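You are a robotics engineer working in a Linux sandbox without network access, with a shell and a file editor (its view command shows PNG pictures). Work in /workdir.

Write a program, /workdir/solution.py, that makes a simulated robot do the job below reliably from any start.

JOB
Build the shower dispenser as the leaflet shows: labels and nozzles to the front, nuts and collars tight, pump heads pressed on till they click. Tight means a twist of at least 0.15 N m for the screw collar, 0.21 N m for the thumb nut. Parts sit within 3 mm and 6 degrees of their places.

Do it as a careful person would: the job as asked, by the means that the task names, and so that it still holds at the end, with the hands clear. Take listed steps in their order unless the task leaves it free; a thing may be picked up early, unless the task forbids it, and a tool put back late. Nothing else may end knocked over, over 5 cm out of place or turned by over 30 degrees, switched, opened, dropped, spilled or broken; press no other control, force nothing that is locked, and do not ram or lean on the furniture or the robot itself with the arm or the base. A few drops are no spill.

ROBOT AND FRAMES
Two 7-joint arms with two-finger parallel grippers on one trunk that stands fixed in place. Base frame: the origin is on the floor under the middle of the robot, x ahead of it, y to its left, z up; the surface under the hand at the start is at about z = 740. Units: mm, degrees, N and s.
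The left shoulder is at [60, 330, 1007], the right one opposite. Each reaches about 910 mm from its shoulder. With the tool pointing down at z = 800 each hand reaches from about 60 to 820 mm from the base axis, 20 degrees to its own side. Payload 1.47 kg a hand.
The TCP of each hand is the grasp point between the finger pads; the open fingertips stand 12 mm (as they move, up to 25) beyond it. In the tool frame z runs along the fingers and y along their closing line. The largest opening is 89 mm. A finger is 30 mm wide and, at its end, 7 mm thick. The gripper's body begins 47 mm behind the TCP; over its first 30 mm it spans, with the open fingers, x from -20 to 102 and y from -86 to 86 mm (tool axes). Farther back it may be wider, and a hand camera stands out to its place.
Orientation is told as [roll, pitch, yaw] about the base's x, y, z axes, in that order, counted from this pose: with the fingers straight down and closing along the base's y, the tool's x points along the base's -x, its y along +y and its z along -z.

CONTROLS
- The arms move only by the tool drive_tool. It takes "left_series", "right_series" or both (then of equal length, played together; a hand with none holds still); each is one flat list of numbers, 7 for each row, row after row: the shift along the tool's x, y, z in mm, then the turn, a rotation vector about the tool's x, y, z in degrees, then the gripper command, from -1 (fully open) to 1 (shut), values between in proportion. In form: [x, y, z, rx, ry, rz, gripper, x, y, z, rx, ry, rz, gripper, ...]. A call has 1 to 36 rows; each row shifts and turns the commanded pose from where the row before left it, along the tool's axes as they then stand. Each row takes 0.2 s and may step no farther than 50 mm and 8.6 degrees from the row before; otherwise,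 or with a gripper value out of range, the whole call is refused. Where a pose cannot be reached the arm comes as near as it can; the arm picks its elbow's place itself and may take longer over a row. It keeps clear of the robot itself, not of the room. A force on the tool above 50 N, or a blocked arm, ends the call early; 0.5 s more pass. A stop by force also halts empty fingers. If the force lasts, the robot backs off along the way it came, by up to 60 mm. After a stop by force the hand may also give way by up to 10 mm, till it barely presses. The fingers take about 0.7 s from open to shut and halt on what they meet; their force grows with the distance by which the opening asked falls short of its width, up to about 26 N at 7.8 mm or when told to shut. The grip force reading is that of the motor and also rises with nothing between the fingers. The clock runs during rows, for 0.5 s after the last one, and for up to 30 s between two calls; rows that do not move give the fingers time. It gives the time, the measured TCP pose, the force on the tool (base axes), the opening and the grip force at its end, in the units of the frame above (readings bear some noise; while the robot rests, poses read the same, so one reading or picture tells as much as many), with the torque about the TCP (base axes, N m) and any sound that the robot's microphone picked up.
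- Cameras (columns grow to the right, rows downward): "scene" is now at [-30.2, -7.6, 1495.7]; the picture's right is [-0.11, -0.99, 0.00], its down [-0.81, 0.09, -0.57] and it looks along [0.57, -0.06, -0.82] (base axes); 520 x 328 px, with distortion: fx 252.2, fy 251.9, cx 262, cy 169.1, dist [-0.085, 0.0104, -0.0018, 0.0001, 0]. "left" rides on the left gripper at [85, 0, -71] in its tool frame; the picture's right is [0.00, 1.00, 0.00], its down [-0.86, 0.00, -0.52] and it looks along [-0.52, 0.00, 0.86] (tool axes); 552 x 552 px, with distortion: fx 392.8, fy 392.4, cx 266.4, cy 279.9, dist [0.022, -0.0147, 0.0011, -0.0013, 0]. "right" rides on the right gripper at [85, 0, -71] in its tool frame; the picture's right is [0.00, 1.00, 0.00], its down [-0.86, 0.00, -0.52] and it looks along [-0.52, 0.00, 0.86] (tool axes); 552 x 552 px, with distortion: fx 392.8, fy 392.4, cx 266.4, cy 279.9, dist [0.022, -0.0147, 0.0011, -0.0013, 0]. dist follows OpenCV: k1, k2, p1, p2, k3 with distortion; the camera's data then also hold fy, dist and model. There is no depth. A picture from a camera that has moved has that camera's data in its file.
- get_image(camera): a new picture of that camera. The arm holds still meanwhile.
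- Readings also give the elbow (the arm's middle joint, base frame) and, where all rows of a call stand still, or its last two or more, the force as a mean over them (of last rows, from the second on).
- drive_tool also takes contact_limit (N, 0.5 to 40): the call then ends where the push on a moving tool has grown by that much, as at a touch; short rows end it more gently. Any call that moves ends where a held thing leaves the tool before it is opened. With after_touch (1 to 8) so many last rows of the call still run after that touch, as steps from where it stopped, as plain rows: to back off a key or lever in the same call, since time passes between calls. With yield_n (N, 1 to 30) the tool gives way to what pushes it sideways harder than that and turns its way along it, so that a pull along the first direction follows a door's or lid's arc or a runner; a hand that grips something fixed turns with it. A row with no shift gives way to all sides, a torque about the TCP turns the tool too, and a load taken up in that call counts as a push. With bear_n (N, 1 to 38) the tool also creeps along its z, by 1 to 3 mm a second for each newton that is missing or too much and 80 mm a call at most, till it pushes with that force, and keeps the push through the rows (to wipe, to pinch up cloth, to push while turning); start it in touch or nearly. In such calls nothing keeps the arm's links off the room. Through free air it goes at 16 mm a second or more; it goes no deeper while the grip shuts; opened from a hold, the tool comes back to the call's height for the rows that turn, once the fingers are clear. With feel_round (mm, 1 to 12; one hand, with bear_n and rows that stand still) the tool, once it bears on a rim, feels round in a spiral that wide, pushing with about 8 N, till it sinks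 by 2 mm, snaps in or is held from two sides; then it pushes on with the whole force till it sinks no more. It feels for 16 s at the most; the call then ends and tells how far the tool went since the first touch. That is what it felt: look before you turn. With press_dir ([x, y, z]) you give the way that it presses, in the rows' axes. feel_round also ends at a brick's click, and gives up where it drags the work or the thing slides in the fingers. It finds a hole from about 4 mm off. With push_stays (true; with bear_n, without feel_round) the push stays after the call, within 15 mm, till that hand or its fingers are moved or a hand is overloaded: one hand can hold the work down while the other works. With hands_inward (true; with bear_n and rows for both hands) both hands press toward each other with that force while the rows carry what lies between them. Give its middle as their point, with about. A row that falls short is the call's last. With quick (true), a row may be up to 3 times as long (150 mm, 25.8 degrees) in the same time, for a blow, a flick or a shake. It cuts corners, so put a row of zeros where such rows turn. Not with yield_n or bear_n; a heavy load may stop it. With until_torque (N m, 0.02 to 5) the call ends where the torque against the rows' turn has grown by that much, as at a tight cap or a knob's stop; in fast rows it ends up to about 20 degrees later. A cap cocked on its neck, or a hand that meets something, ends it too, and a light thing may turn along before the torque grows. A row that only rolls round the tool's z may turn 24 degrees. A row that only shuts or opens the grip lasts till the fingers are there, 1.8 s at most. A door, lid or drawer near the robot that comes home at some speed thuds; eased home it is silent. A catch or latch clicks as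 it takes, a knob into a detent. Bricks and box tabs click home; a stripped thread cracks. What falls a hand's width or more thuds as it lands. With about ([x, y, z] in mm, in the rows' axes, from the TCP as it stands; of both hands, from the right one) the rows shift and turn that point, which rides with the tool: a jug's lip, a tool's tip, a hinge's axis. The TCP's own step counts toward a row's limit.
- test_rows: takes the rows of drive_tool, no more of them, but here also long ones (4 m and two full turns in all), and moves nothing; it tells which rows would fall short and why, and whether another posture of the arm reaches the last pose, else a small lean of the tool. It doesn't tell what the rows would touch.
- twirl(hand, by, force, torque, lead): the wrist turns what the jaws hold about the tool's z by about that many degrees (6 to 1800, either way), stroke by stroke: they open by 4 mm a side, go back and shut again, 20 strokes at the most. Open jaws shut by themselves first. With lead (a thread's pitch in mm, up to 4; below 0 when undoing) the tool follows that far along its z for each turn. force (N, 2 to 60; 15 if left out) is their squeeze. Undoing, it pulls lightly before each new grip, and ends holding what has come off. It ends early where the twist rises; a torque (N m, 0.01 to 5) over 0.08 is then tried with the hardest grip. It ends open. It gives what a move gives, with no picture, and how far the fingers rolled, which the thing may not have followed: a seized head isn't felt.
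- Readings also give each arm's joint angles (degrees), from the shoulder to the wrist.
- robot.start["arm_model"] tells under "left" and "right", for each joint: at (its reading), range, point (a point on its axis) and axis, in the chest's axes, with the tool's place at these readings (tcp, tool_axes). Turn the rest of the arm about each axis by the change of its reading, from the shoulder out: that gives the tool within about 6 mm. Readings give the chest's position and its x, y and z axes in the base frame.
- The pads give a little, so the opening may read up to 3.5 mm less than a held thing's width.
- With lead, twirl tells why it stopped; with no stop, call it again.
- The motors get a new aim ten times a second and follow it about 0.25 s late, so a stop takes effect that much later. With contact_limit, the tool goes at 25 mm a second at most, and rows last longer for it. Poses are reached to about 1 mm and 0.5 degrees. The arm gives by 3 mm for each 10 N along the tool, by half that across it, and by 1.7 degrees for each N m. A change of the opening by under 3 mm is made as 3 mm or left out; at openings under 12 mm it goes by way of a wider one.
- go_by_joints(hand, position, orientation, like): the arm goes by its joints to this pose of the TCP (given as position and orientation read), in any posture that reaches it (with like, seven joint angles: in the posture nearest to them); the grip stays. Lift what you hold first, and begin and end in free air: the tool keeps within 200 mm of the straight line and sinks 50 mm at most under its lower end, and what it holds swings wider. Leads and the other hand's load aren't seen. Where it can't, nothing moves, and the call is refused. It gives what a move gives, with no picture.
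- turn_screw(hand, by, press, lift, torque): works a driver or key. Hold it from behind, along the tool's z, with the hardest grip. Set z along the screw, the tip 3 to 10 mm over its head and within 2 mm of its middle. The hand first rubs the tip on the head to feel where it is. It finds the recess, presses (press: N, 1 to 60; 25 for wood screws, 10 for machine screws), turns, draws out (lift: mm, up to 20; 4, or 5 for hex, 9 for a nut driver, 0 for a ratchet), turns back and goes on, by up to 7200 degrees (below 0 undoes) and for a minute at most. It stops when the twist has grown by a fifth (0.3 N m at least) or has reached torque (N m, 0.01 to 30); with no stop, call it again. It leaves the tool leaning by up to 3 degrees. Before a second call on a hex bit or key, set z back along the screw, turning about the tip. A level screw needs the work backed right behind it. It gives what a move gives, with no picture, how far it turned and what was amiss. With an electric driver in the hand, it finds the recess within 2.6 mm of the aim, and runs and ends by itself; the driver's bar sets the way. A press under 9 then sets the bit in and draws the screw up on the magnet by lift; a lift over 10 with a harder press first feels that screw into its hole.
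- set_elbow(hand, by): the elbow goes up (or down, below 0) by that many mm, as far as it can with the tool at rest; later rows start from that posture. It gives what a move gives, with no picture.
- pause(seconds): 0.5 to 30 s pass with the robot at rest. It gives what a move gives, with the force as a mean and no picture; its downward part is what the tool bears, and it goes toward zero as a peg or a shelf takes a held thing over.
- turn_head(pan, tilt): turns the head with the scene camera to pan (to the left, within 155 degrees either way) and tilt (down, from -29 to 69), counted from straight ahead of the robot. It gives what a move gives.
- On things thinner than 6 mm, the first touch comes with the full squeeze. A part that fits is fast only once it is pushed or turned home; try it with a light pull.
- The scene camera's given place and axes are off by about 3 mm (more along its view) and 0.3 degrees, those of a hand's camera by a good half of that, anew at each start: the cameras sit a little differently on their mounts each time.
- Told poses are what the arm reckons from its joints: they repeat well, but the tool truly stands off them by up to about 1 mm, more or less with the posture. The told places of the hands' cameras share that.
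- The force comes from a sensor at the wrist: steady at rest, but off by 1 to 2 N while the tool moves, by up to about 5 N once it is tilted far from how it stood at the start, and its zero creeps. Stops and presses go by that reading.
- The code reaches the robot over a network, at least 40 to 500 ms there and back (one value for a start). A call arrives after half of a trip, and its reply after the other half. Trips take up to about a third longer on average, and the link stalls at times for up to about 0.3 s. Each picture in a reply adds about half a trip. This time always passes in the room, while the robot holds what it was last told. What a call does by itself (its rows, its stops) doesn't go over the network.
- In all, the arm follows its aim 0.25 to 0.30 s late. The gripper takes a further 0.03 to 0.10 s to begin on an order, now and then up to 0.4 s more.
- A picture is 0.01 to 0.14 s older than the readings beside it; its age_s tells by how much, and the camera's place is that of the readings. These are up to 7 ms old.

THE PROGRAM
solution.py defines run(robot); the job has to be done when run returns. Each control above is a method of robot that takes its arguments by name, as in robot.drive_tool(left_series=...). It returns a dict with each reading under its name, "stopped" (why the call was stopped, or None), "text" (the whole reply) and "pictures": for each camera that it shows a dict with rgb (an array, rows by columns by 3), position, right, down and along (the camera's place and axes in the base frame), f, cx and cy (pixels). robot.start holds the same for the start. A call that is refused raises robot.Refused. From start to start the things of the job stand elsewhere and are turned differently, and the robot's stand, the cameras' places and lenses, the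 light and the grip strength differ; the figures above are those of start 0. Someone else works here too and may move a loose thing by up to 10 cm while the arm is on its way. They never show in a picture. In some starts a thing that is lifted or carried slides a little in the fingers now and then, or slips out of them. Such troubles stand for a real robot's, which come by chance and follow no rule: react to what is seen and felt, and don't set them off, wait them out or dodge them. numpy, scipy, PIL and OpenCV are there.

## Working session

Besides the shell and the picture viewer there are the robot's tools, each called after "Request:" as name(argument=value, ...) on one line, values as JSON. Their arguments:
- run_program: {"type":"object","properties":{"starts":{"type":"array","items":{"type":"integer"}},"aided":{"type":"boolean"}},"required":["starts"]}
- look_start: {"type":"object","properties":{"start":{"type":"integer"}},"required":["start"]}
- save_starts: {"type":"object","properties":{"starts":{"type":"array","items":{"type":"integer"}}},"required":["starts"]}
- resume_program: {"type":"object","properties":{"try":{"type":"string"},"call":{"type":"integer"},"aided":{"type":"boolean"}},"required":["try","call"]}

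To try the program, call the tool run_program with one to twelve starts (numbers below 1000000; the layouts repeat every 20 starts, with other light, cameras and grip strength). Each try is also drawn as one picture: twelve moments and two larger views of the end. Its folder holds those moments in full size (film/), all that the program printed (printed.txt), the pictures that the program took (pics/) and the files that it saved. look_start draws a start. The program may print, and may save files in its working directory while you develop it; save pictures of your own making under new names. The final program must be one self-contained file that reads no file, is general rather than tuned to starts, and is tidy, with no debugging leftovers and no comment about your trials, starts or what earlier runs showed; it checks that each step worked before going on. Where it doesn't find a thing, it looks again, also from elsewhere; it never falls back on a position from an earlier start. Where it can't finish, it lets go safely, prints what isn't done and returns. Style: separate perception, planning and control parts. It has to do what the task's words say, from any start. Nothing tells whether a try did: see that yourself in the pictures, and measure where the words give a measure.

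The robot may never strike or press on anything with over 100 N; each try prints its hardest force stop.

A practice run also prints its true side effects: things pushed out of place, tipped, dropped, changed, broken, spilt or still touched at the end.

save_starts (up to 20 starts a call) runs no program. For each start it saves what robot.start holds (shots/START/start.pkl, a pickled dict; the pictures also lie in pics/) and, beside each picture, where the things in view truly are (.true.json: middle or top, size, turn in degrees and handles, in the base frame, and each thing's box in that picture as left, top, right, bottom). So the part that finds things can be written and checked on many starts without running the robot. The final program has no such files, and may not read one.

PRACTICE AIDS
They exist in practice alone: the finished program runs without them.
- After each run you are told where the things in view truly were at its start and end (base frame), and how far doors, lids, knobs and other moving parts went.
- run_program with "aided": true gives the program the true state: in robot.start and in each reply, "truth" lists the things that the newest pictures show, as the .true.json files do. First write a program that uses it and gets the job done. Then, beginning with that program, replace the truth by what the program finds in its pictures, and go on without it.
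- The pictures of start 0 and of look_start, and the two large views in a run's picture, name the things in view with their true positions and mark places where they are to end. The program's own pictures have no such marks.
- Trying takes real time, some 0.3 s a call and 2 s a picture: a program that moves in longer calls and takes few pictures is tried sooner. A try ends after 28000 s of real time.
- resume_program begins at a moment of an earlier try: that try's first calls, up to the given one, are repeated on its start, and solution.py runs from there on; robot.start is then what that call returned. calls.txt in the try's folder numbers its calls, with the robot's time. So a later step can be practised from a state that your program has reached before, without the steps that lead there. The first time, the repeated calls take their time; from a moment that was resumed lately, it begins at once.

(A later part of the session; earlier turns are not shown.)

```bash
cd /workdir; cat src/c_perception.py
```

```text
# ======================================================================================
# Perception
# ======================================================================================

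# Each tone's mean and spread of log red/green, log blue/green and log green, relative to the table.
TONES = {"table": ((0.0, -0.01, -0.1), (0.03, 0.04, 0.3)),
         "pale": ((-0.06, 0.13, 0.05), (0.035, 0.05, 0.3)),
         "dark": ((-0.06, 0.13, -1.0), (0.04, 0.06, 0.35)),
         "wood": ((0.17, -0.25, -0.35), (0.045, 0.08, 0.3)),
         "brass": ((0.18, -0.85, -0.45), (0.06, 0.22, 0.35)),
         "orange": ((0.40, -0.68, -0.55), (0.07, 0.2, 0.35)),
         "green": ((-0.38, -0.21, -0.55), (0.12, 0.08, 0.35)),
         "blue": ((-0.34, 0.47, -0.65), (0.11, 0.12, 0.35))}
FAR_REACHES = (8, 5, 4, 3, 2, 2)        # how many pixels off an edge is looked for, round by round of a fit
CLOSE_REACHES = (16, 10, 6, 4, 3, 2)
GREYS = ("pale", "dark", "chrome", "paper")


class View:
    """One picture, its camera's pose, and what of the robot's own hand is in the way."""

    FINE = 64   # steps of the smoothed picture for each level of brightness

    def __init__(self, picture, pose=None):
        if pose is None:
            pose = frame(picture["position"])
            axes = np.array([picture["right"], picture["down"], picture["along"]]).T
            pose[:3, :3] = Rotation.from_matrix(axes).as_matrix()
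        self.pose, self.eye = pose, pose[:3, 3]
        self.focal = np.array([picture["f"], picture.get("fy", picture["f"])])
        self.middle = np.array([picture["cx"], picture["cy"]])
        self.dist = np.array(picture.get("dist", np.zeros(5)), float)
        self.smooth = cv2.GaussianBlur(np.asarray(picture["rgb"])[..., :3] * np.uint16(self.FINE), (0, 0), 0.7)
        self.tones = {}
        self.call = picture.get("call")  #DEV
        self.open = np.zeros(self.smooth.shape[:2], np.uint8)
        self.open[3:-3, 3:-3] = 1

    def without(self, pose, hulls):
        """The same view, with the pixels left out that show the hulls at that pose."""
        covered = np.zeros_like(self.open)
        for hull in hulls:
            corners = apply(pose, hull.corners)
            corners = corners[(corners - self.eye) @ self.pose[:3, 2] > 5]
            if len(corners) > 2:
                cv2.fillConvexPoly(covered, cv2.convexHull(self.project(corners).astype(np.int32)), 1)
        view = copy.copy(self)
        view.open = self.open & (1 - cv2.dilate(covered, np.ones((5, 5), np.uint8)))
        return view

    def project(self, points):
        local = (np.asarray(points) - self.eye) @ self.pose[:3, :3]
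        depth = np.maximum(local[..., 2], 1.0)
        x, y = local[..., 0] / depth, local[..., 1] / depth
        k1, k2, p1, p2, k3 = self.dist
        r2 = np.minimum(x * x + y * y, 2.0)
        gain = 1 + r2 * (k1 + r2 * (k2 + r2 * k3))
        near = (x * x + y * y < 2.0)
        bent = [x * gain + near * (2 * p1 * x * y + p2 * (r2 + 2 * x * x)),
                y * gain + near * (p1 * (r2 + 2 * y * y) + 2 * p2 * x * y)]
        return np.clip(np.stack(bent, -1) * self.focal + self.middle, -1e4, 1e4)

    @staticmethod
    def sample(image, pixels, how=cv2.INTER_LINEAR):
        """The image at pixels of any shape."""
        flat = pixels.reshape(-1, 2).astype(np.float32)
        padded = np.vstack([flat, np.zeros((256 - len(flat) % 256, 2), np.float32)])
        values = cv2.remap(image, padded.reshape(-1, 256, 2), None, how)
        return values.reshape(-1, *image.shape[2:])[:len(flat)].reshape(*pixels.shape[:-1], *image.shape[2:])

    def colours(self, pixels):
        return self.sample(self.smooth, pixels, cv2.INTER_CUBIC) / self.FINE

    def shows(self, points, others=(), pixels=None, margin=0.8):
        """Which points are in the picture and hidden by none of the other things."""
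        pixels = self.project(points) if pixels is None else pixels
        seen = self.sample(self.open, pixels, cv2.INTER_NEAREST) > 0
        index = np.flatnonzero(seen)
        u, v = pixels[index].T
        if not len(index):
            return seen
        middle = points[index].mean(0)
        spread, way = norm(points[index] - middle, axis=1).max(), middle - self.eye
        for other in others:
            nearest = self.eye + way * np.clip((other.centre - self.eye) @ way / (way @ way), 0, 1)
            if norm(other.centre - nearest) > other.kind.radius + spread:
                continue
            back = inv(other.pose)
            for solid in other.kind.solids:
                outline = self.project(apply(other.pose, solid.corners))
                (left, top), (right, bottom) = outline.min(0) - 10 * margin, outline.max(0) + 10 * margin
                near = index[(u > left) & (u < right) & (v > top) & (v < bottom)]
                if len(near):
                    lifted = points[near] + 3 * unit(self.eye - points[near])
                    seen[near] &= ~solid.hides(apply(back, self.eye), apply(back, lifted), margin)
        return seen

    def classify(self, table):
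        """Works out, for each pixel, how likely each tone is. A label counts to the colour round it."""
        logs = np.log((self.smooth / np.float32(self.FINE) + 6) / (np.float32(table) + 6))
        colour = np.dstack([logs[..., 0] - logs[..., 1], logs[..., 2] - logs[..., 1], logs[..., 1]])
        odds = {}
        for tone, (mean, spread) in TONES.items():
            away = (((colour - np.float32(mean)) / np.float32(spread)) ** 2).sum(2)
            odds[tone] = (1 + away / 8) ** -5.5 / np.float32(np.prod(spread) ** 0.5)
        total = sum(odds.values())
        odds["paper"] = total - odds["table"] - odds["wood"]
        odds["chrome"] = odds["pale"] + odds["dark"] / 2
        self.tones = {tone: np.uint8(np.clip(255 * value / total, 0, 255)) for tone, value in odds.items()}
        for tone in COLOURS:
            bare, around = self.tones[tone], np.zeros_like(self.open)
            for patch in cv2.findContours(np.uint8(bare > 128), cv2.RETR_EXTERNAL, cv2.CHAIN_APPROX_SIMPLE)[0]:
                cv2.fillConvexPoly(around, cv2.convexHull(patch), 1)
            self.tones["bare " + tone], self.tones[tone] = bare, np.maximum(bare, around * self.tones["pale"])


def table_colour(views):
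    """The colour of the table in a camera's pictures: most of what they show of it is bare."""
    points = grid(np.arange(330, 700, 8), np.arange(-500, 500, 8), [TABLE])
    return np.median(np.vstack([view.colours(view.project(points[view.shows(points)])) for view in views]), 0)


def visible_edges(thing, view, others):
    """The edge rows of a thing, in its own frame, that the view should show."""
    eye, solids = apply(inv(thing.pose), view.eye), thing.kind.solids
    groups = [(solid.edges(eye), solid) for solid in solids]
    groups += [(rows[unit(eye - rows[:, :3]) @ normal > 0.25], None) for rows, normal in thing.kind.marks]
    kept = []
    for rows, owner in groups:
        points = rows[:, :3] + (0 if owner else 3) * unit(eye - rows[:, :3])
        for solid in solids:
            if solid is not owner:
                seen = ~solid.hides(eye, points, 0.1)
                rows, points = rows[seen], points[seen]
        kept.append(rows)
    rows = np.vstack(kept)
    return rows[view.shows(apply(thing.pose, rows[:, :3]), others)] if len(rows) else rows


def find_edges(view, rows, reach):
    """Looks across each edge row for the picture's edge. Gives pixels, normals and strengths."""
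    pixels = view.project(rows[:, :3])
    along = unit(view.project(rows[:, :3] + 0.2 * rows[:, 3:6]) - pixels)
    across = np.c_[along[:, 1], -along[:, 0]]
    outward = view.project(rows[:, :3] + 0.2 * rows[:, 6:9]) - pixels
    across *= np.where((across * outward).sum(1) < 0, -1, 1)[:, None]
    steps = np.arange(-reach - 1, reach + 1.01, 0.5)
    path = pixels[:, None] + steps[None, :, None] * across[:, None]
    profile = sum(view.colours(path + k * along[:, None]) for k in (-1, 0, 1)) / 3
    change, steps = profile[:, 2:] - profile[:, :-2], steps[1:-1]
    slope = np.where(rows[:, 9:] == 0, norm(change, axis=2) / 1.7, change.mean(2) * rows[:, 9:])
    is_peak = (slope[:, 1:-1] >= slope[:, :-2]) & (slope[:, 1:-1] > slope[:, 2:])
    merit = np.where(is_peak, slope[:, 1:-1] * np.exp(-0.5 * (steps[1:-1] / reach) ** 2), 0)
    best, each = merit.argmax(1) + 1, np.arange(len(rows))
    before, peak, after = (slope[each, best + k] for k in (-1, 0, 1))
    offset = steps[best] + 0.25 * (before - after) / np.minimum(before - 2 * peak + after, -1e-6)
    found = merit.max(1) > 0.8
    return pixels + np.where(found, offset, 0)[:, None] * across, across, np.where(found, peak, 0)


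@dataclass
class Fit:
    pose: np.ndarray
    support: float      # the share of the expected edges that the pictures show
    count: int          # how many edge points were looked for
    middle: np.ndarray  # their mean


def fit_pose(pose, views, edges_in, spread, reaches, pivot=(0, 0, 0), axes=None):
    """Shifts and turns a pose, within the spread, till its edges lie on those in the pictures.

    edges_in(pose, view) gives the edge rows. The spread is (x, y, z, rx, ry, rz), along the axes given.
    """
    spread = np.array(spread, float)
    free = np.flatnonzero(spread > 0)
    about = frame(apply(pose, pivot))
    about[:3, :3] = np.eye(3) if axes is None else axes[:3, :3]
    local = inv(about) @ pose

    def posed(values):
        change = np.zeros(6)
        change[free] = values
        return about @ frame(change[:3], change[3:]) @ local

    values, prior = np.zeros(len(free)), np.diag(spread[free] ** -2.0)
    for reach in reaches:
        here = posed(values)
        seen = [(view, edges_in(here, view)) for view in views]
        seen = [(view, rows, *find_edges(view, moved_edges(here, rows), reach)) for view, rows in seen if len(rows)]
        if not seen:
            return Fit(here, 0.0, 0, about[:3, 3])

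        def misses(trial):
            return np.concatenate([((view.project(apply(trial, rows[:, :3])) - pixels) * across).sum(1)
                                   for view, rows, pixels, across, _ in seen])

        miss, strength = misses(here), np.concatenate([item[4] for item in seen])
        slopes = np.stack([(misses(posed(values + 0.01 * e)) - miss) / 0.01 for e in np.eye(len(free))], 1)
        step = np.zeros(len(free))
        for share in (0.6, 0.4, 0.3, 0.2, 0.2):
            weight = np.minimum(strength / 5, 1) / (1 + ((miss + slopes @ step) / (reach * share)) ** 2) ** 2
            step = -np.linalg.solve((slopes.T * weight) @ slopes + prior, (slopes.T * weight) @ miss + prior @ values)
        values, miss = values + step, miss + slopes @ step
    middle = apply(posed(values), np.vstack([item[1][:, :3] for item in seen]).mean(0))
    return Fit(posed(values), float(np.mean((np.abs(miss) < 1.0) & (strength > 2))), len(miss), middle)


def weighed(before, fit, view, spread):
    """Weighs a fit against the place known before: a picture tells direction well, and distance poorly."""
    ray, known = unit(fit.middle - view.eye), np.diag(np.square(spread))
    shift = fit.middle - apply(before @ inv(fit.pose), fit.middle)
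    taken = known @ np.linalg.solve(known + 0.1 ** 2 * np.eye(3) + 1.5 ** 2 * np.outer(ray, ray), shift)
    return frame(taken - shift) @ fit.pose


def kept_level(before, fit, view):
    """The fitted pose of a thing whose height is known."""
    pose = weighed(before, fit, view, (20, 20, 0.5))
    return raised(pose, before[2, 3] - pose[2, 3])


def fit_thing(thing, views, others, spread, reaches=(8, 5, 3, 2, 2), axes=None):
    others = [other for other in others if other is not thing]
    views = [view for view in views if view.shows(apply(thing.pose, thing.kind.skin[::11])).any()]
    return fit_pose(thing.pose, views, lambda pose, view: visible_edges(Thing(thing.kind, pose), view, others),
                    spread, reaches, thing.kind.centre, axes)


def fit_closely(thing, views, others, spread, axes=None, around=2.5):
    """Fits a thing to close pictures from several beginnings, as its edges may be taken for each other."""
    turn = np.eye(3) if axes is None else axes[:3, :3]
    fits = [fit_thing(thing, views, others, spread, CLOSE_REACHES, axes)]
    for shift in [np.zeros(3), *np.diag(np.minimum(spread[:3], around)), *-np.diag(np.minimum(spread[:3], around))]:
        if not 0 < norm(shift) <= 1:
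            begin = Thing(thing.kind, frame(turn @ shift) @ thing.pose)
            fits.append(fit_thing(begin, views, others, spread, (6, 4, 3, 2, 2), axes))
    best = max(fits, key=lambda fit: fit.support).pose
    for yaw in both_ways(4, 8) if spread[5] > 1 else []:
        begin = Thing(thing.kind, best @ frame(turn=yaw * turn[:, 2] @ best[:3, :3]))
        fits.append(fit_thing(begin, views, others, spread, (3, 2, 2), axes))
    return max(fits, key=lambda fit: fit.support)


def fit_together(things, views, others, spread):
    """Fits things that are joined as one body, and moves them all."""
    local = [inv(things[0].pose) @ thing.pose for thing in things]

    def edges_in(pose, view):
        posed = [Thing(thing.kind, pose @ place) for thing, place in zip(things, local)]
        return np.vstack([moved_edges(place, visible_edges(one, view, [o for o in posed if o is not one] + others))
                          for one, place in zip(posed, local)])

    fit = fit_pose(things[0].pose, views, edges_in, spread, (7, 4, 3, 2))
    pose = kept_level(things[0].pose, fit, views[-1])
    for thing, place in zip(things, local):
        thing.pose = pose @ place
    return fit


def fit_gripped(thing, grasp, view, tool, others, turning):
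    """Where a thing is once the fingers have shut on it, and have drawn it straight between them."""
    planned = thing.pose @ grasp.hold
    middle = planned[:3, 3]
    turn = np.degrees(np.cross(planned[:3, 1], tool[:3, 1]))
    shift = tool[:3, 1] * ((tool[:3, 3] - middle) @ tool[:3, 1])
    drawn = Thing(thing.kind, frame(middle + shift, turn) @ frame(-middle) @ thing.pose)
    level = frame(turn=(0, 0, heading(tool[:3, 1]) - 90))
    fit = fit_closely(drawn, [view], others, (1, 0.2, 1, 0, 0, turning), level)
    trace(f"gripped {fit.support:.2f}", change(drawn.pose, fit.pose)[:3], change(drawn.pose, kept_level(drawn.pose, fit, view), level))  #DEV
    return kept_level(drawn.pose, fit, view)


def fit_held(thing, view, tool, others):
    """Where a held thing is: it may have slid down between the pads, or turned between them."""
    slid = fit_closely(thing, [view], others, (5, 0.3, 5, 0, 0, 0.5), tool, 5)
    turned = fit_closely(thing, [view], others, (5, 0.3, 5, 0.5, 6, 1), tool, 5)
    trace(f"held {slid.support:.2f} {turned.support:.2f} {slid.count}", change(thing.pose, slid.pose), change(thing.pose, weighed(thing.pose, slid, view, (0.3, 0.3, 3)))[:3], change(thing.pose, turned.pose, tool)[3:])  #DEV
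    if turned.support > slid.support + 0.12 and gap_between(turned.pose, thing.pose)[1] > 2.5:
< truncated lines 281-322 >
...view.sample(view.tones[thing.kind.tone], view.project(beside[clear])) / 255
        values.append(np.where(view.shows(beyond[clear], greys), tone, np.minimum(tone, doubt)))
    return np.concatenate(values).mean()


class Slice:
    """What the pictures show on a level plane, unless against a backdrop: a map for each tone."""

    CELL = 2.0

    def __init__(self, views, others, height, area, backdrops=()):
        (x0, x1), (y0, y1) = area
        x, y = np.meshgrid(np.arange(x0, x1, self.CELL), np.arange(y0, y1, self.CELL), indexing="ij")
        self.points = np.dstack([x, y, np.full_like(x, TABLE + height)])
        flat, self.looks = self.points.reshape(-1, 3), []
        for view in views:
            pixels = view.project(flat)
            beyond = flat + (flat - view.eye) * height / (view.eye[2] - TABLE - height)
            index = np.flatnonzero(view.shows(flat, others, pixels) & view.shows(beyond, backdrops, pixels, 8))
            share = norm(flat[index] - view.eye, axis=1) ** -3.0
            self.looks.append((view, np.int32(index), np.float32(pixels[index]), np.float32(share)))

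    def tone(self, tone):
        """The tone's likelihood in each cell, and which cells were seen at all."""
        total, weight = np.zeros((2, self.points[..., 0].size))
        for view, index, pixels, share in self.looks:
            total[index] += share * view.sample(view.tones[tone], pixels) / 255
            weight[index] += share
        shape = self.points.shape[:2]
        return np.float32(total / (weight + 1e-15)).reshape(shape), np.float32(weight > 0).reshape(shape)


def stencils(kind, pose, height):
    """The cells inside a resting thing at a height, and those of a band round it."""
    cells = int((kind.radius + 12) / Slice.CELL)
    x, y = np.mgrid[-cells:cells + 1, -cells:cells + 1] * Slice.CELL
    points = apply(inv(pose), np.c_[x.ravel(), y.ravel(), np.full(x.size, height)])
    away = np.min([solid.distance(points) for solid in kind.solids], 0).reshape(x.shape)
    return np.float32(away < 0.3), np.float32((away > 4) & (away < 11))


def likely_poses(kind, rest, levels, count, allowed):
    """The best few poses, by tone alone, of a kind that rests in a given way."""
    yaws = np.arange(-rest.turns / 2, rest.turns / 2 + 0.1, min(15.0, 600 / kind.radius))
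    scores = np.zeros((len(yaws), *levels[0].points.shape[:2]), np.float32)
    for level, height in zip(levels, rest.heights):
        maps = level.tone(kind.tone)
        for sign, shape in zip((1, -1), stencils(kind, rest.pose, height)):
            for score, yaw in zip(scores, yaws):
                turn = cv2.getRotationMatrix2D((len(shape) // 2,) * 2, float(yaw), 1)
                turned = cv2.warpAffine(shape, turn, shape.shape)
                total, cover = (cv2.filter2D(image, -1, turned, borderType=cv2.BORDER_CONSTANT) for image in maps)
                score += sign * total / np.maximum(cover, 0.7 * turned.sum()) / len(levels)
    places = levels[0].points - (0, 0, rest.heights[0])
    best, which, poses = scores.max(0) * allowed(places), scores.argmax(0), []
    while len(poses) < count and best.max() > 0.15:
        cell = np.unravel_index(best.argmax(), best.shape)
        poses.append(frame(places[cell], (0, 0, yaws[which[cell]])) @ rest.pose)
        best[norm(places - places[cell], axis=2) < 25] = 0
    return poses


def depths(thing, other, points):
    """How far points of a thing are outside another thing; below zero inside."""
    if norm(thing.centre - other.centre) > thing.kind.radius + other.kind.radius:
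        return np.full(1, np.inf)
    points = apply(inv(other.pose) @ thing.pose, points)
    return np.min([solid.distance(points) for solid in other.kind.solids], 0)


def turned_round(thing):
    """Guesses at a thing that looks as if it lay so, but lies end for end."""
    body = thing.kind.solids[0]
    for middle in (thing.centre, apply(thing.pose, (body.low + body.high) / 2)):
        yield Thing(thing.kind, frame(middle, (0, 0, 180)) @ frame(-middle) @ thing.pose)


def propped_up(thing):
    """Guesses at a thing that looks as if it lay so, but is raised at one side."""
    corners = apply(thing.pose, thing.kind.corners)
    for axis, angle in itertools.product(thing.pose[:3, :3].T, both_ways(12, 25, 40)):
        if abs(axis[2]) < 0.5:
            turn = frame(turn=angle * unit(axis * (1, 1, 0)))
            foot = corners[apply(turn, corners)[:, 2].argmin()]
            yield Thing(thing.kind, frame((*foot[:2], thing.foot)) @ turn @ frame(-foot) @ thing.pose)


def judged(thing, views, others, spread, reaches):
    """Fits a guessed thing to the pictures, on the same floor. Gives its merit, from 0 to 1, and the thing."""
    others = [other for other in others if other is not thing]
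    fit = fit_thing(thing, views, others, spread, reaches)
    fitted, support = Thing(thing.kind, fit.pose), fit.support
    if reaches is CLOSE_REACHES and fit.count:
        fits = [fit_thing(fitted, [view], others, (0.3, 0.3, 0.3, 0, 0, 0), (3, 2)) for view in views]
        support = sum(one.support * one.count for one in fits) / max(sum(one.count for one in fits), 1)
    colour = colour_match(fitted, views, others) * (1 - colour_spill(fitted, views, others, 1 - support))
    return support * colour * min(fit.count / 40, 1), Thing(thing.kind, raised(fit.pose, thing.foot - fitted.foot))


def ranked(guesses, views, others, spread, reaches=FAR_REACHES):
    """The guessed things, fitted to the pictures, with their merits, the best first."""
    return sorted((judged(guess, views, others, spread, reaches) for guess in guesses), key=lambda entry: -entry[0])


def label_contrast(thing, views, others):
    """How much of the thing's colour is missing where its label should be; None if that is not seen."""
    label, best, contrast = thing.kind.label, 2.5e-4, None
    for view in views:
        way = view.eye - apply(thing.pose, label.printed.mean(0))
        facing = -unit(way) @ thing.pose[:3, 0]
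        patches = [apply(thing.pose, points) for points in (label.printed, label.bare)]
        patches = [view.project(points[view.shows(points, others)]) for points in patches]
        worth = facing / norm(way) * len(patches[0]) / len(label.printed)
        if facing > 0.15 and len(patches[0]) >= 15 and len(patches[1]) >= 7 and worth > best:
            tones = [view.sample(view.tones["bare " + thing.kind.tone], pixels).mean() for pixels in patches]
            colours = [view.colours(pixels).mean(0) for pixels in patches]
            inside, outside = (tone * np.ptp(colour) / colour.max() for tone, colour in zip(tones, colours))
            if tones[1] > 130:
                best, contrast = worth, 1 - inside / outside
    return contrast


def find_label(thing, views, others):
    """Turns a thing's frame to its label, if that can be told. If not, gives the sides to look at."""
    kind, others = thing.kind, [other for other in others if other is not thing]
    poses = [thing.pose @ frame(kind.centre, np.multiply(kind.label.axis, turn)) @ frame(-kind.centre)
             for turn in (0, 90, 180, 270)]
    sides = [label_contrast(Thing(kind, pose), views, others) for pose in poses]
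    trace("label", sides)  #DEV
    unseen = [pose for pose, side in zip(poses, sides) if side is None]
    contrasts = [side or 0.0 for side in sides]
    if max(contrasts) > kind.label.contrast:
        thing.pose, thing.front_known = poses[int(np.argmax(contrasts))], True
    elif len(unseen) == 1:
        thing.pose, thing.front_known = unseen[0], True
    return [] if thing.front_known else [-pose[:3, 0] for pose in unseen or poses]


class World:
    """The things on the table, as the pictures have shown them."""

    AREA = ((120, 1000), (-780, 780))
    ENOUGH = 0.2                    # the merit from which a thing counts as seen
    LEVEL = (6, 6, 0, 0, 0, 8)      # the spread of a guess at a thing that rests on something level

    def __init__(self, views):
        self.things = []
        level = Slice(views, [], 0, self.AREA)
        bare = cv2.morphologyEx(np.uint8(level.tone("table")[0] > 0.75), cv2.MORPH_OPEN, np.ones((15, 15)))
        _, labels, stats, _ = cv2.connectedComponentsWithStats(bare)
        corners = level.points[labels == 1 + stats[1:, cv2.CC_STAT_AREA].argmax()]
        self.table = ConvexHull(corners[:, :2]).equations

    def of(self, kind):
        return [thing for thing in self.things if thing.kind is kind]

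    def besides(self, *things):
        return [other for other in self.things if other not in things]

    def forget(self, thing):
        self.things = self.besides(thing)

    def inside_table(self, points):
        """How far the points are within the table's edges."""
        return -(points[..., :2] @ self.table[:, :2].T + self.table[:, 2]).max(-1)

    def is_free(self, places):
        """Which places are on the table or on the base, and taken by no known thing."""
        flat = places.reshape(-1, 3)
        free, borne = self.inside_table(flat) > 0, flat[:, 2] < TABLE + 1
        for thing in (thing for thing in self.things if thing.kind is not BAR_REST):
            near = np.flatnonzero(norm((flat - thing.centre)[:, :2], axis=1) < thing.kind.radius + 6)
            for solid, height in itertools.product(thing.kind.solids, (-4, 4, 13)):
                away = solid.distance(apply(inv(thing.pose), flat[near] + (0, 0, height)))
                borne[near] |= (away < 0) & (height < 0)
                free[near] &= (away > 3) | (height < 0)
        return (free & borne).reshape(places.shape[:-1])

    def has_room_for(self, thing):
        """Whether a thing keeps out of the known things, other than those that it may stand in."""
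        hollow = (BAR_REST, BASE, HOLDERS.get(thing.kind, [None])[0]) if thing.lean < 15 else (BAR_REST,)
        return all((depths(thing, other, thing.kind.flesh) < 0).sum() <= 3
                   for other in self.things if other.kind not in hollow)

    def is_near(self, thing, distance):
        return any(depths(thing, other, thing.kind.skin).min() < distance for other in self.things)

    def resting(self, kind, rests, count, views, area=AREA, floor=0.0):
        """Guesses, by tone alone, at things that lie in the open."""
        guesses, backdrops = [], self.of(LEAFLET) if kind.tone in ("pale", "chrome") else []
        for rest in rests:
            levels = [Slice(views, self.things, floor + height, area, backdrops) for height in rest.heights]
            guesses += [Thing(kind, pose) for pose in likely_poses(kind, rest, levels, count, self.is_free)]
        return guesses

    def in_holder(self, kind):
        """Guesses at the things of a kind that stand in their stand or rack."""
        holder_kind, height = HOLDERS.get(kind, (None, 0))
        return [Thing(kind, holder.pose @ frame((0, y, height)), True)
                for holder in self.of(holder_kind) for y in HOLDER_PLACES]

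    def lying_anyhow(self, kind, views, around=None):
        """Guesses at a thing in any of its rests, on the table or on the base, anywhere or around a point."""
        floors = [(0.0, self.AREA)]
        floors += [(BASE_TOP, base.centre[:2, None] + (-190, 190)) for base in self.of(BASE) if kind.grasps]
        if around is not None:
            floors = [(floor, around[:2, None] + np.array([-1, 1]) * (kind.radius + 25)) for floor, _ in floors]
        return [guess for floor, area in floors
                for guess in self.resting(kind, kind.rests, 3 if around is None else 1, views, area, floor)]

    def search(self, kind, count, views):
        """Adds the things of a kind that stand as they were laid out, till so many are known."""
        if kind in HOLDERS:
            found = sorted(((colour_match(guess, views, self.things) - 0.1, guess) for guess in self.in_holder(kind)),
                           key=lambda entry: -entry[0])
        else:
            found = ranked(self.resting(kind, kind.rests[:1], 3 * count + 1, views), views, self.things, self.LEVEL)
        for merit, thing in found:
            thing.merit = merit; DEBUG.append(thing)  #DEV
            if merit > self.ENOUGH and len(self.of(kind)) < count and self.has_room_for(thing):
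                self.things.append(thing)

    def take_stock(self, views, scene):
        """Finds the things as they were laid out."""
        self.things = []
        for kind, count in STOCK.items():
            self.search(kind, count, views + [scene] * (kind is LEAFLET))
        for bar in self.of(BAR):
            self.things.append(Thing(BAR_REST, raised(bar.pose, TABLE - bar.pose[2, 3])))

    def still_shows(self, thing, views):
        """Whether the pictures show a thing where it was."""
        if colour_match(thing, views, self.besides(thing)) < 0.3:
            return False
        merit, fitted = judged(thing, views, self.things, (2, 2, 0, 0, 0, 2), (4, 3, 2))
        trace("still", thing.kind.name, merit * 100) if merit < 0.3 else None  #DEV
        return merit > self.ENOUGH / 2 and gap_between(thing.pose, fitted.pose)[0] < 5

    def find_again(self, joined, views):
        """Looks for things that have been moved as one body, by the first of them."""
        first, others = joined[0], self.besides(*joined)
        self.things = others
        guesses = self.resting(first.kind, first.kind.rests, 3, views) + [first]
        self.things = joined + others
        move = ranked(guesses, views, others, self.LEVEL)[0][1].pose @ inv(first.pose)
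        for thing in joined:
            thing.pose = move @ thing.pose

    def identify(self, rough, special, views, far_views):
        """Tells from close pictures how a thing lies, and adds it. Tells whether it is there at all."""
        kind, guesses = rough.kind, [rough, *special]
        dump("identify", self, rough=rough, special=special, views=views, far=far_views)  #DEV
        for guess in self.lying_anyhow(kind, views + far_views, rough.centre):
            guesses += [guess, *turned_round(guess)]
        level = ranked(guesses, views, self.things, (6, 6, 2, 0, 0, 8), CLOSE_REACHES)
        best = [thing for _, thing in level[:3]]
        tipped = [guess for thing in best[:2] for guess in propped_up(thing) if self.is_near(guess, 6)]
        askew = ranked(best + tipped, views, self.things, (5, 5, 5, 8, 8, 8), CLOSE_REACHES)
        found = level + [(merit - (0.07 if self.is_near(thing, 3) else 0.15), thing) for merit, thing in askew]
        trace("identify", kind.name, [(int(m * 100), int(t.lean), int(t.centre[2])) for m, t in level[:4]], [(int(m * 100), int(t.lean), int(t.centre[2])) for m, t in askew[:3]])  #DEV
        merit, thing = max((entry for entry in found if self.has_room_for(entry[1])),
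                           key=lambda entry: entry[0], default=(0, None))
        if merit > self.ENOUGH:
            thing.front_known = kind in HOLDERS and thing.lean < 20
            self.things.append(thing)
        return merit > self.ENOUGH
```

```bash
cd /workdir; cat src/d_planning.py
```

```text
# ======================================================================================
# Planning
# ======================================================================================

HOVER = 50.0        # the hand looks at a thing from this far above its grasp
CEILING = 1100.0    # at this height the hand clears everything


def shoulder(hand):
    return np.array([60.0, SIDE[hand] * 330.0, 1007.0])


def parked(hand):
    return tool_frame((330, SIDE[hand] * 480, CEILING), yaw=SIDE[hand] * 70)


def wrist(hand, tool):
    """Where the wrist's middle joint is, seen from the shoulder."""
    back = tool[:3, 3] - 247 * tool[:3, 2] - shoulder(hand)
    return back - 76 * unit(back - (back @ tool[:3, 2]) * tool[:3, 2])


def wound_yaw(hand, tool):
    """The tool's yaw, counted within the turn that the wrist has, and how far it is from its stops."""
    side, bearing = SIDE[hand], heading(tool[:3, 3] - 247 * tool[:3, 2] - shoulder(hand))
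    wound = side * (heading(tool[:3, 1]) - 90 - bearing) % 360
    return bearing + side * wound, min(wound, 360 - wound)


def spare_reach(hand, tool):
    """How far the pose is within the arm's reach; below zero if it is not."""
    joint = wrist(hand, tool)
    return min(642 - norm(joint), (norm(joint[:2]) - 135) / 3, 3 * (wound_yaw(hand, tool)[1] - 12))


def sweep(hand, start, end, step=20.0, turn=10.0):
    """Poses along the straight way between two poses, turning the way that the wrist can."""
    yaws = [wound_yaw(hand, pose)[0] for pose in (start, end)]
    leans = [frame(turn=(0, 0, -yaw))[:3, :3] @ pose[:3, :3] for yaw, pose in zip(yaws, (start, end))]
    lean = Rotation.from_matrix(leans[1] @ leans[0].T).as_rotvec(degrees=True)
    way = end[:3, 3] - start[:3, 3]
    count = int(np.ceil(max(norm(way) / step, (abs(yaws[1] - yaws[0]) + norm(lean)) / turn, 1)))
    poses = []
    for share in np.arange(1, count + 1) / count:
        pose = frame(start[:3, 3] + share * way, (0, 0, np.interp(share, (0, 1), yaws))) @ frame(turn=share * lean)
        pose[:3, :3] = pose[:3, :3] @ leans[0]
        poses.append(pose)
    return poses


def winding(hand, start, corners, step=28.0, turn=8.0):
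    """Poses along a route."""
    return [pose for a, b in zip([start, *corners], corners) for pose in sweep(hand, a, b, step, turn)]


def hand_hulls(opening, kind=None, hold=None):
    """The hand's bodies, with that of a held thing, in the tool's frame."""
    load = [Hull(apply(inv(hold), kind.corners))] if kind else []
    return finger_hulls(round(opening)) + BODY_HULLS + load


class Room:
    """The known things, as points to keep clear of."""

    FAR = 30.0

    def __init__(self, things):
        self.points = np.vstack([apply(thing.pose, thing.kind.skin) for thing in things] + [np.zeros((1, 3))])

    def gap(self, tool, hulls):
        """The least distance from the hulls to the things, up to FAR."""
        corners = apply(tool, np.vstack([hull.corners for hull in hulls]))
        points = self.points[self.points[:, 2] > corners[:, 2].min() - self.FAR]
        points = points[((points > corners.min(0) - self.FAR) & (points < corners.max(0) + self.FAR)).all(1)]
        points, gap = apply(inv(tool), points), self.FAR
        for hull in hulls:
            near = points[((points > hull.low - gap) & (points < hull.high + gap)).all(1)]
            gap = min(gap, hull.distance(near).min()) if len(near) else gap
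            if gap < 0:
                break
        return gap

    def gap_going_down(self, tool, hulls):
        """The least distance on the way straight down to a pose."""
        gap = self.FAR
        for height in (0, 12, 25, 40, 60, 85, 115):
            gap = min(gap, self.gap(raised(tool, height), hulls)) if gap > 0 else gap
        return gap

    def route(self, hand, start, end, hulls, margin=22.0):
        """The corners of the lowest clear way up, across and down; None if there is none."""
        def is_clear(pose):
            return spare_reach(hand, pose) > 0 and height_of(pose, hulls) > margin and self.gap(pose, hulls) > margin

        for level in np.arange(min(start[2, 3], end[2, 3]), CEILING + 30, 15):
            up, down = (raised(pose, max(level - pose[2, 3], 0)) for pose in (start, end))
            if not (is_clear(up) and is_clear(down)):
                continue
            straight = sweep(hand, up, down)
            middle = straight[(len(straight) - 1) // 2]
            for pull in (0, 100, 200):
                via = frame((-pull, 0, 0)) @ middle
                if all(is_clear(pose) for pose in sweep(hand, up, via) + sweep(hand, via, down)):
                    return [up, via, down, end]
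        return None

    def low_routes(self, hand, start, end, hulls):
        """Routes that keep low and rise late, the lowest first: a thing that slips should not fall far."""
        def exposure(corners):
            return sum(height_of(pose, hulls) for pose in winding(hand, start, corners))

        feet = [end[:3, 3] + share * (start - end)[:3, 3] for share in (0.3, 0.55)]
        feet += [end[:3, 3] - (ahead, 0, 0) for ahead in (110, 150)]
        routes = [self.route(hand, start, end, hulls)]
        for foot in feet if end[2, 3] > start[2, 3] + 80 else []:
            low = self.route(hand, start, frame(np.r_[foot[:2], start[2, 3]] - end[:3, 3]) @ end, hulls)
            high = low and self.route(hand, low[-2], end, hulls)
            routes.append(high and low[:-1] + high)
        return sorted(filter(None, routes), key=exposure)


def height_of(tool, hulls):
    """How far the lowest corner of the hulls is above the table."""
    return min(apply(tool, hull.corners)[:, 2].min() for hull in hulls) - TABLE


@dataclass
class Stance:
    """A hand at a thing, about to take it or to let it go."""
    hand: str
    grasp: Grasp
    pose: np.ndarray    # the thing's
    opening: float
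    cost: float

    @property
    def tool(self):
        return self.pose @ self.grasp.hold


def best_stance(room, hand, grasp, goals, lift, facing=None):
    """The best way, if any, for a hand to have a grasp on a thing at one of the goals (cost, pose)."""
    options = []
    for cost, pose in goals:
        tool = pose @ grasp.hold
        if abs(tool[2, 1]) > 0.3 or tool[2, 2] > 0:
            continue
        spare = min(spare_reach(hand, tool), spare_reach(hand, raised(tool, lift)))
        if spare > 0:
            yaw = heading(tool[:3, 1]) - 90
            askew = abs(wrapped(yaw - facing)) / 60 if facing is not None else abs(wrapped(yaw)) / 180
            options.append((cost + askew + 20 * abs(tool[2, 1]) + max(25 - spare, 0) / 8, pose))
    best = None
    for cost, pose in sorted(options, key=lambda option: option[0]):
        if best and best.cost <= cost:
            break
        tool = pose @ grasp.hold
        if height_of(tool, finger_hulls(round(grasp.width))) < 0.7 or height_of(tool, BODY_HULLS) < 6:
            continue
        for play in (14, 9, 5):
            gap = min(room.gap_going_down(tool, finger_hulls(round(grasp.width + play))),
                      room.gap_going_down(tool, BODY_HULLS) - 3)
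            total = cost + (14 - play) / 5 + max(5 - gap, 0)
            if gap > 0.3 and (not best or total < best.cost):
                best = Stance(hand, grasp, pose, grasp.width + play, total)
            if gap > 5:
                break
    return best


def equivalents(kind, pose):
    """The goals that are as good as a pose."""
    return [(0.0, pose @ alike) for alike in kind.alike]


def seatings(kind, pose, grasp):
    """The goals for fitting a thing with a grasp."""
    return equivalents(kind, pose) if grasp.firm else []


def landings(kind, rest, places, grasp):
    """The goals from which a thing so grasped can be let go, to come to rest at one of the places."""
    pose = min((rest.pose @ alike for alike in kind.alike),
               key=lambda pose: 5 * abs((pose @ grasp.hold)[2, 1]) + (pose @ grasp.hold)[2, 2])
    closing, options = (pose @ grasp.hold)[:3, 1], []
    for lean in np.linspace(-rest.slack, rest.slack, 13) if abs(closing[2]) < 0.3 else []:
        leaning = frame(turn=lean * closing) @ pose
        leaning = raised(leaning, TABLE - apply(leaning, kind.corners)[:, 2].min())
        tool = leaning @ grasp.hold
        drop = max(1 - height_of(tool, finger_hulls(round(grasp.width))), 7 - height_of(tool, BODY_HULLS), 0)
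        if drop < 10 and tool[2, 2] < 0:
            options.append((abs(lean) / 6 + drop / 2, raised(leaning, drop - TABLE)))
    if not options:
        return []
    cost, leaning = min(options, key=lambda option: option[0])
    return [(cost, place @ leaning) for place in places]


def transfers(room, thing, goals_for, lift, facing=None):
    """The ways to take a thing to one of the goals for its grasps, as pairs of stances, the best first."""
    waiting = []
    for grasp in thing.kind.grasps:
        while waiting and waiting[0][0] < grasp.cost + 3:
            yield waiting.pop(0)[1:]
        goals = goals_for(grasp)
        for hand in SIDE if goals else []:
            pick = best_stance(room, hand, grasp, equivalents(thing.kind, thing.pose), HOVER)
            place = pick and best_stance(room, hand, grasp, goals, lift, facing)
            if place:
                far = norm(thing.pose[:2, 3] - shoulder(hand)[:2]) / 300
                waiting.append((grasp.cost + pick.cost + place.cost + far, pick, place))
        waiting.sort(key=lambda entry: entry[0])
    yield from (entry[1:] for entry in waiting)


@dataclass
class Plan:
    """How one hand takes a thing from where it is to somewhere else."""
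    thing: Thing
    pick: Stance
    place: Stance
    lift: float         # the carry ends this far above the place
    approach: list
    carry: list

    @property
    def cost(self):
        return self.pick.grasp.cost + self.pick.cost + self.place.cost


def plans(things, thing, goals_for, lift, facing=None):
    """The ways, with their routes, to take a thing to one of the goals, the best first."""
    room = Room([other for other in things if other is not thing])
    for pick, place in itertools.islice(transfers(room, thing, goals_for, lift, facing), 40):
        hulls = hand_hulls(pick.grasp.width, thing.kind, pick.grasp.hold)
        carry = room.route(pick.hand, pick.tool, raised(place.tool, lift), hulls)
        approach = carry and Room(things).route(pick.hand, parked(pick.hand), raised(pick.tool, HOVER),
                                                hand_hulls(pick.opening))
        if approach:
            yield Plan(thing, pick, place, lift, approach, carry)


def plans_to_seat(things, thing, seat, step):
    """The ways to take a thing to its seat."""
    goals_for = functools.partial(seatings, thing.kind, raised(seat, step.loose))
    return plans(things, thing, goals_for, step.entry - step.loose + 25, heading(seat[:3, 0]))


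def is_handy(things, thing, seat, step):
    """Whether a thing can well be taken from where it is to its seat."""
    plan = next(plans_to_seat(things, thing, seat, step), None)
    return plan is not None and plan.cost < thing.kind.grasps[0].cost + (9 if thing.lean < 5 else 30)


def plans_to_relay(world, later, thing, seat, step):
    """Ways to put a thing down in the open, if possible so that it is handy once the later things stand."""
    kind, others = thing.kind, [other for other in later if other is not thing]
    spots = free_spots(world, world.things + later, thing)
    for choosy, rest, spot in itertools.product((True, False), kind.rests, spots):
        places = [frame(spot, (0, 0, yaw)) for yaw in range(0, 360, 45)] if rest.slack else []
        if choosy:
            places = [place for place in places if is_handy(others, Thing(kind, place @ rest.pose), seat, step)]
        if places:
            yield from itertools.islice(plans(world.things, thing, functools.partial(landings, kind, rest, places), 25), 6)


def free_spots(world, things, thing, count=3):
    """Open places on the table, in good reach, to put a thing down for a new grasp."""
    spots = grid(np.arange(260, 640, 15), np.arange(-480, 481, 15), [TABLE])
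    points = Room([other for other in things if other is not thing]).points
    room = world.inside_table(spots) + 10
    for height in (0, 30, 60):
        high = points[points[:, 2] > TABLE + height, :2]
        room = np.minimum(room, cKDTree(high).query(spots[:, :2])[0] - height) if len(high) else room
    room -= thing.kind.radius
    worth = np.minimum(room, 55) - norm(spots - (400, 0, TABLE), axis=1) / 20 - norm(spots - thing.centre, axis=1) / 40
    worth[room < 12] = -np.inf
    found = []
    while len(found) < count and np.isfinite(worth.max()):
        found.append(spots[worth.argmax()])
        worth[norm(spots - found[-1], axis=1) < 90] = -np.inf
    return found


def viewpoints(things, target, bearing, height):
    """Hands with routes to look down at a thing, with the camera about toward the bearing."""
    room, hulls, point = Room([*things, target]), hand_hulls(WIDEST), target.centre
    hands = sorted(SIDE, key=lambda hand: norm(point - shoulder(hand)))
    for away, turn, higher in itertools.product((110, 40), (0, 25, -25, 50, -50), (0, 50, 100)):
        eye = point + apply(frame(turn=(0, 0, bearing + turn)), (away, 0, height + higher))
        if any(solid.hides(apply(inv(other.pose), eye), apply(inv(other.pose), [point + (0, 0, 10)]), 4)
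               for other in things if norm(other.centre - point) > 1 for solid in other.kind.solids):
            continue
        for pitch, hand in itertools.product((0, 20, -20), hands):
            tool = tool_frame(eye, 0, pitch, bearing + turn + 180) @ frame(-CAMERA_MOUNT[:3, 3])
            is_aimed = unit(point - eye) @ (tool @ CAMERA_MOUNT)[:3, 2] > 0.88
            if is_aimed and spare_reach(hand, tool) > 0 and room.gap(tool, hulls) > 25:
                route = room.route(hand, parked(hand), tool, hulls)
                if route:
                    yield hand, route
```

```bash
cd /workdir; cat src/e_control.py
```

```text
# ======================================================================================
# Control
# ======================================================================================

def row_steps(start, poses, step, turn=8.0):
    """The shifts and turns, along the tool's axes, that lead through the poses in small steps."""
    steps = []
    for pose in poses:
        change = inv(start) @ pose
        spin = turn_of(change)
        count = int(np.ceil(max(norm(change[:3, 3]) / step, norm(spin) / turn, 1) - 1e-6))
        steps += [[*(change[:3, 3] @ frame(turn=spin * i / count)[:3, :3] / count), *(spin / count)]
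                  for i in range(count)]
        start = pose
    return steps


class Arm:
    """One arm, with its gripper and its camera."""

    ELBOW_UP = [-29, -30, 0, 125, 0, 85, -139]

    def __init__(self, robot, hand):
        self.robot, self.hand = robot, hand
        self.mount, self.table_colour = CAMERA_MOUNT, None
        self.grip, self.heard, self.is_parked = -1.0, "", False
        self.note(robot.start)
        self.aim = self.tool

    def note(self, reply):
        """Takes the readings from a reply."""
        self.tool = tool_frame(reply[self.hand + "_position"], *reply[self.hand + "_orientation"])
        self.opening = reply[self.hand + "_gripper_width"]
        self.force = np.array(reply[self.hand + "_force"], float)
        self.heard += str(reply.get("heard") or "")
        return reply

    def series(self, steps):
        return {self.hand + "_series": [float(value) for step in steps for value in (*step, self.grip)]}

    def drive(self, poses, step=30.0, **options):
        """Moves through the poses. Tells whether a touch ended the move."""
        steps, self.is_parked = row_steps(self.aim, poses, step), False
        for first in range(0, len(steps), 36):
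            stopped = self.note(self.robot.drive_tool(**self.series(steps[first:first + 36]), **options))["stopped"]
            if stopped:
                self.aim = self.tool
                if "as much as was asked" not in stopped:
                    raise Trouble(f"the {self.hand} arm {stopped}")
                return True
        self.aim = poses[-1]
        return False

    def can_follow(self, corners):
        """Whether the robot itself finds every pose along the corners in reach."""
        steps = row_steps(self.aim, winding(self.hand, self.aim, corners, 250, 60), 1000, 180)
        try:
            return "fall short" not in self.robot.test_rows(**self.series(steps[:36]))["text"]
        except self.robot.Refused:
            return False

    def travel(self, corners):
        """Goes through free air along a route."""
        self.drive(winding(self.hand, self.aim, corners))
        self.pause()
        distance, angle = gap_between(self.tool, corners[-1])
        if distance > 8 or angle > 4:
            raise Trouble(f"the {self.hand} arm ended {distance:.0f} mm and {angle:.0f} degrees short of its pose")

    def pause(self):
        self.note(self.robot.pause(seconds=0.5))

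    def stop(self):
        """Takes where the tool is for its aim."""
        self.pause()
        self.aim = self.tool

    def settle(self, pose, within=0.5):
        """Makes a short move through free air, and corrects it by the readings."""
        for _ in range(4):
            distance, angle = gap_between(self.tool, pose)
            if distance < within and angle < 0.25:
                return
            self.aim = self.tool
            self.drive([pose], 12)

    def feel(self, pose, limit=4.0, step=1.5):
        """Moves slowly toward a pose. Tells whether it touched something."""
        return self.drive([pose], step, contact_limit=limit)

    def feel_round(self, force):
        """Bears down and feels round in a spiral. Tells whether the held thing has sunk into a hole."""
        down = (-self.tool[2, :3]).tolist()
        reply = self.robot.drive_tool(**self.series([[0] * 6] * 5), bear_n=force, feel_round=2.5, press_dir=down)
        self.note(reply)
        self.aim = self.tool
        trace("felt", reply["stopped"])  #DEV
        return "it sank" in (reply["stopped"] or "")

    def back_off(self, height):
        self.drive([raised(self.aim, height)], 12)

    def open(self, opening=WIDEST):
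        self.grip = max(1 - 2 * opening / WIDEST, -1.0)
        self.drive([self.aim] * 2)

    def shut(self):
        self.grip = 1.0
        self.drive([self.aim] * 3)

    def twirl(self, by, lead, torque):
        """Turns what is between the jaws. Gives why it stopped, if it did, and how far the fingers rolled."""
        reply = self.note(self.robot.twirl(hand=self.hand, by=by, force=15, torque=torque, lead=lead))
        self.aim, self.grip = self.tool, 1 - 2 * self.opening / WIDEST
        return reply["stopped"], abs(reply.get("fingers rolled", by))

    def park(self, corners):
        """Goes out of the way along a route, and takes up the posture with the elbow up."""
        self.drive(corners)
        self.open()
        home = parked(self.hand)
        try:
            self.note(self.robot.go_by_joints(hand=self.hand, position=home[:3, 3].tolist(),
                                              orientation=[0, 0, SIDE[self.hand] * 70], like=self.ELBOW_UP))
        except self.robot.Refused:
            self.pause()
        self.aim, self.is_parked = self.tool, True

    def photo(self):
        """A picture from the arm at rest, with the tool's pose and the opening."""
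        self.pause()
        return self.robot.get_image(camera=self.hand)["pictures"][self.hand], self.tool, self.opening

    def view_of(self, picture, tool, opening):
        return View(picture, tool @ self.mount).without(tool, finger_hulls(round(opening)))

    def look(self):
        view = self.view_of(*self.photo())
        view.classify(self.table_colour)
        return view

    def scan(self, places):
        """Takes pictures from above the places, given as (x, y, yaw) for the left hand."""
        side, photos = SIDE[self.hand], []
        for x, y, yaw in places:
            self.travel([tool_frame((x, side * y, CEILING - 20), yaw=side * yaw)])
            photos.append(self.photo())
        self.park(winding(self.hand, self.aim, [parked(self.hand)]))
        if self.table_colour is None:
            self.mount = camera_mount([photo[0] for photo in photos])
            self.table_colour = table_colour([self.view_of(*photo) for photo in photos])
        views = [self.view_of(*photo) for photo in photos]
        for view in views:
            view.classify(self.table_colour)
        return views
```

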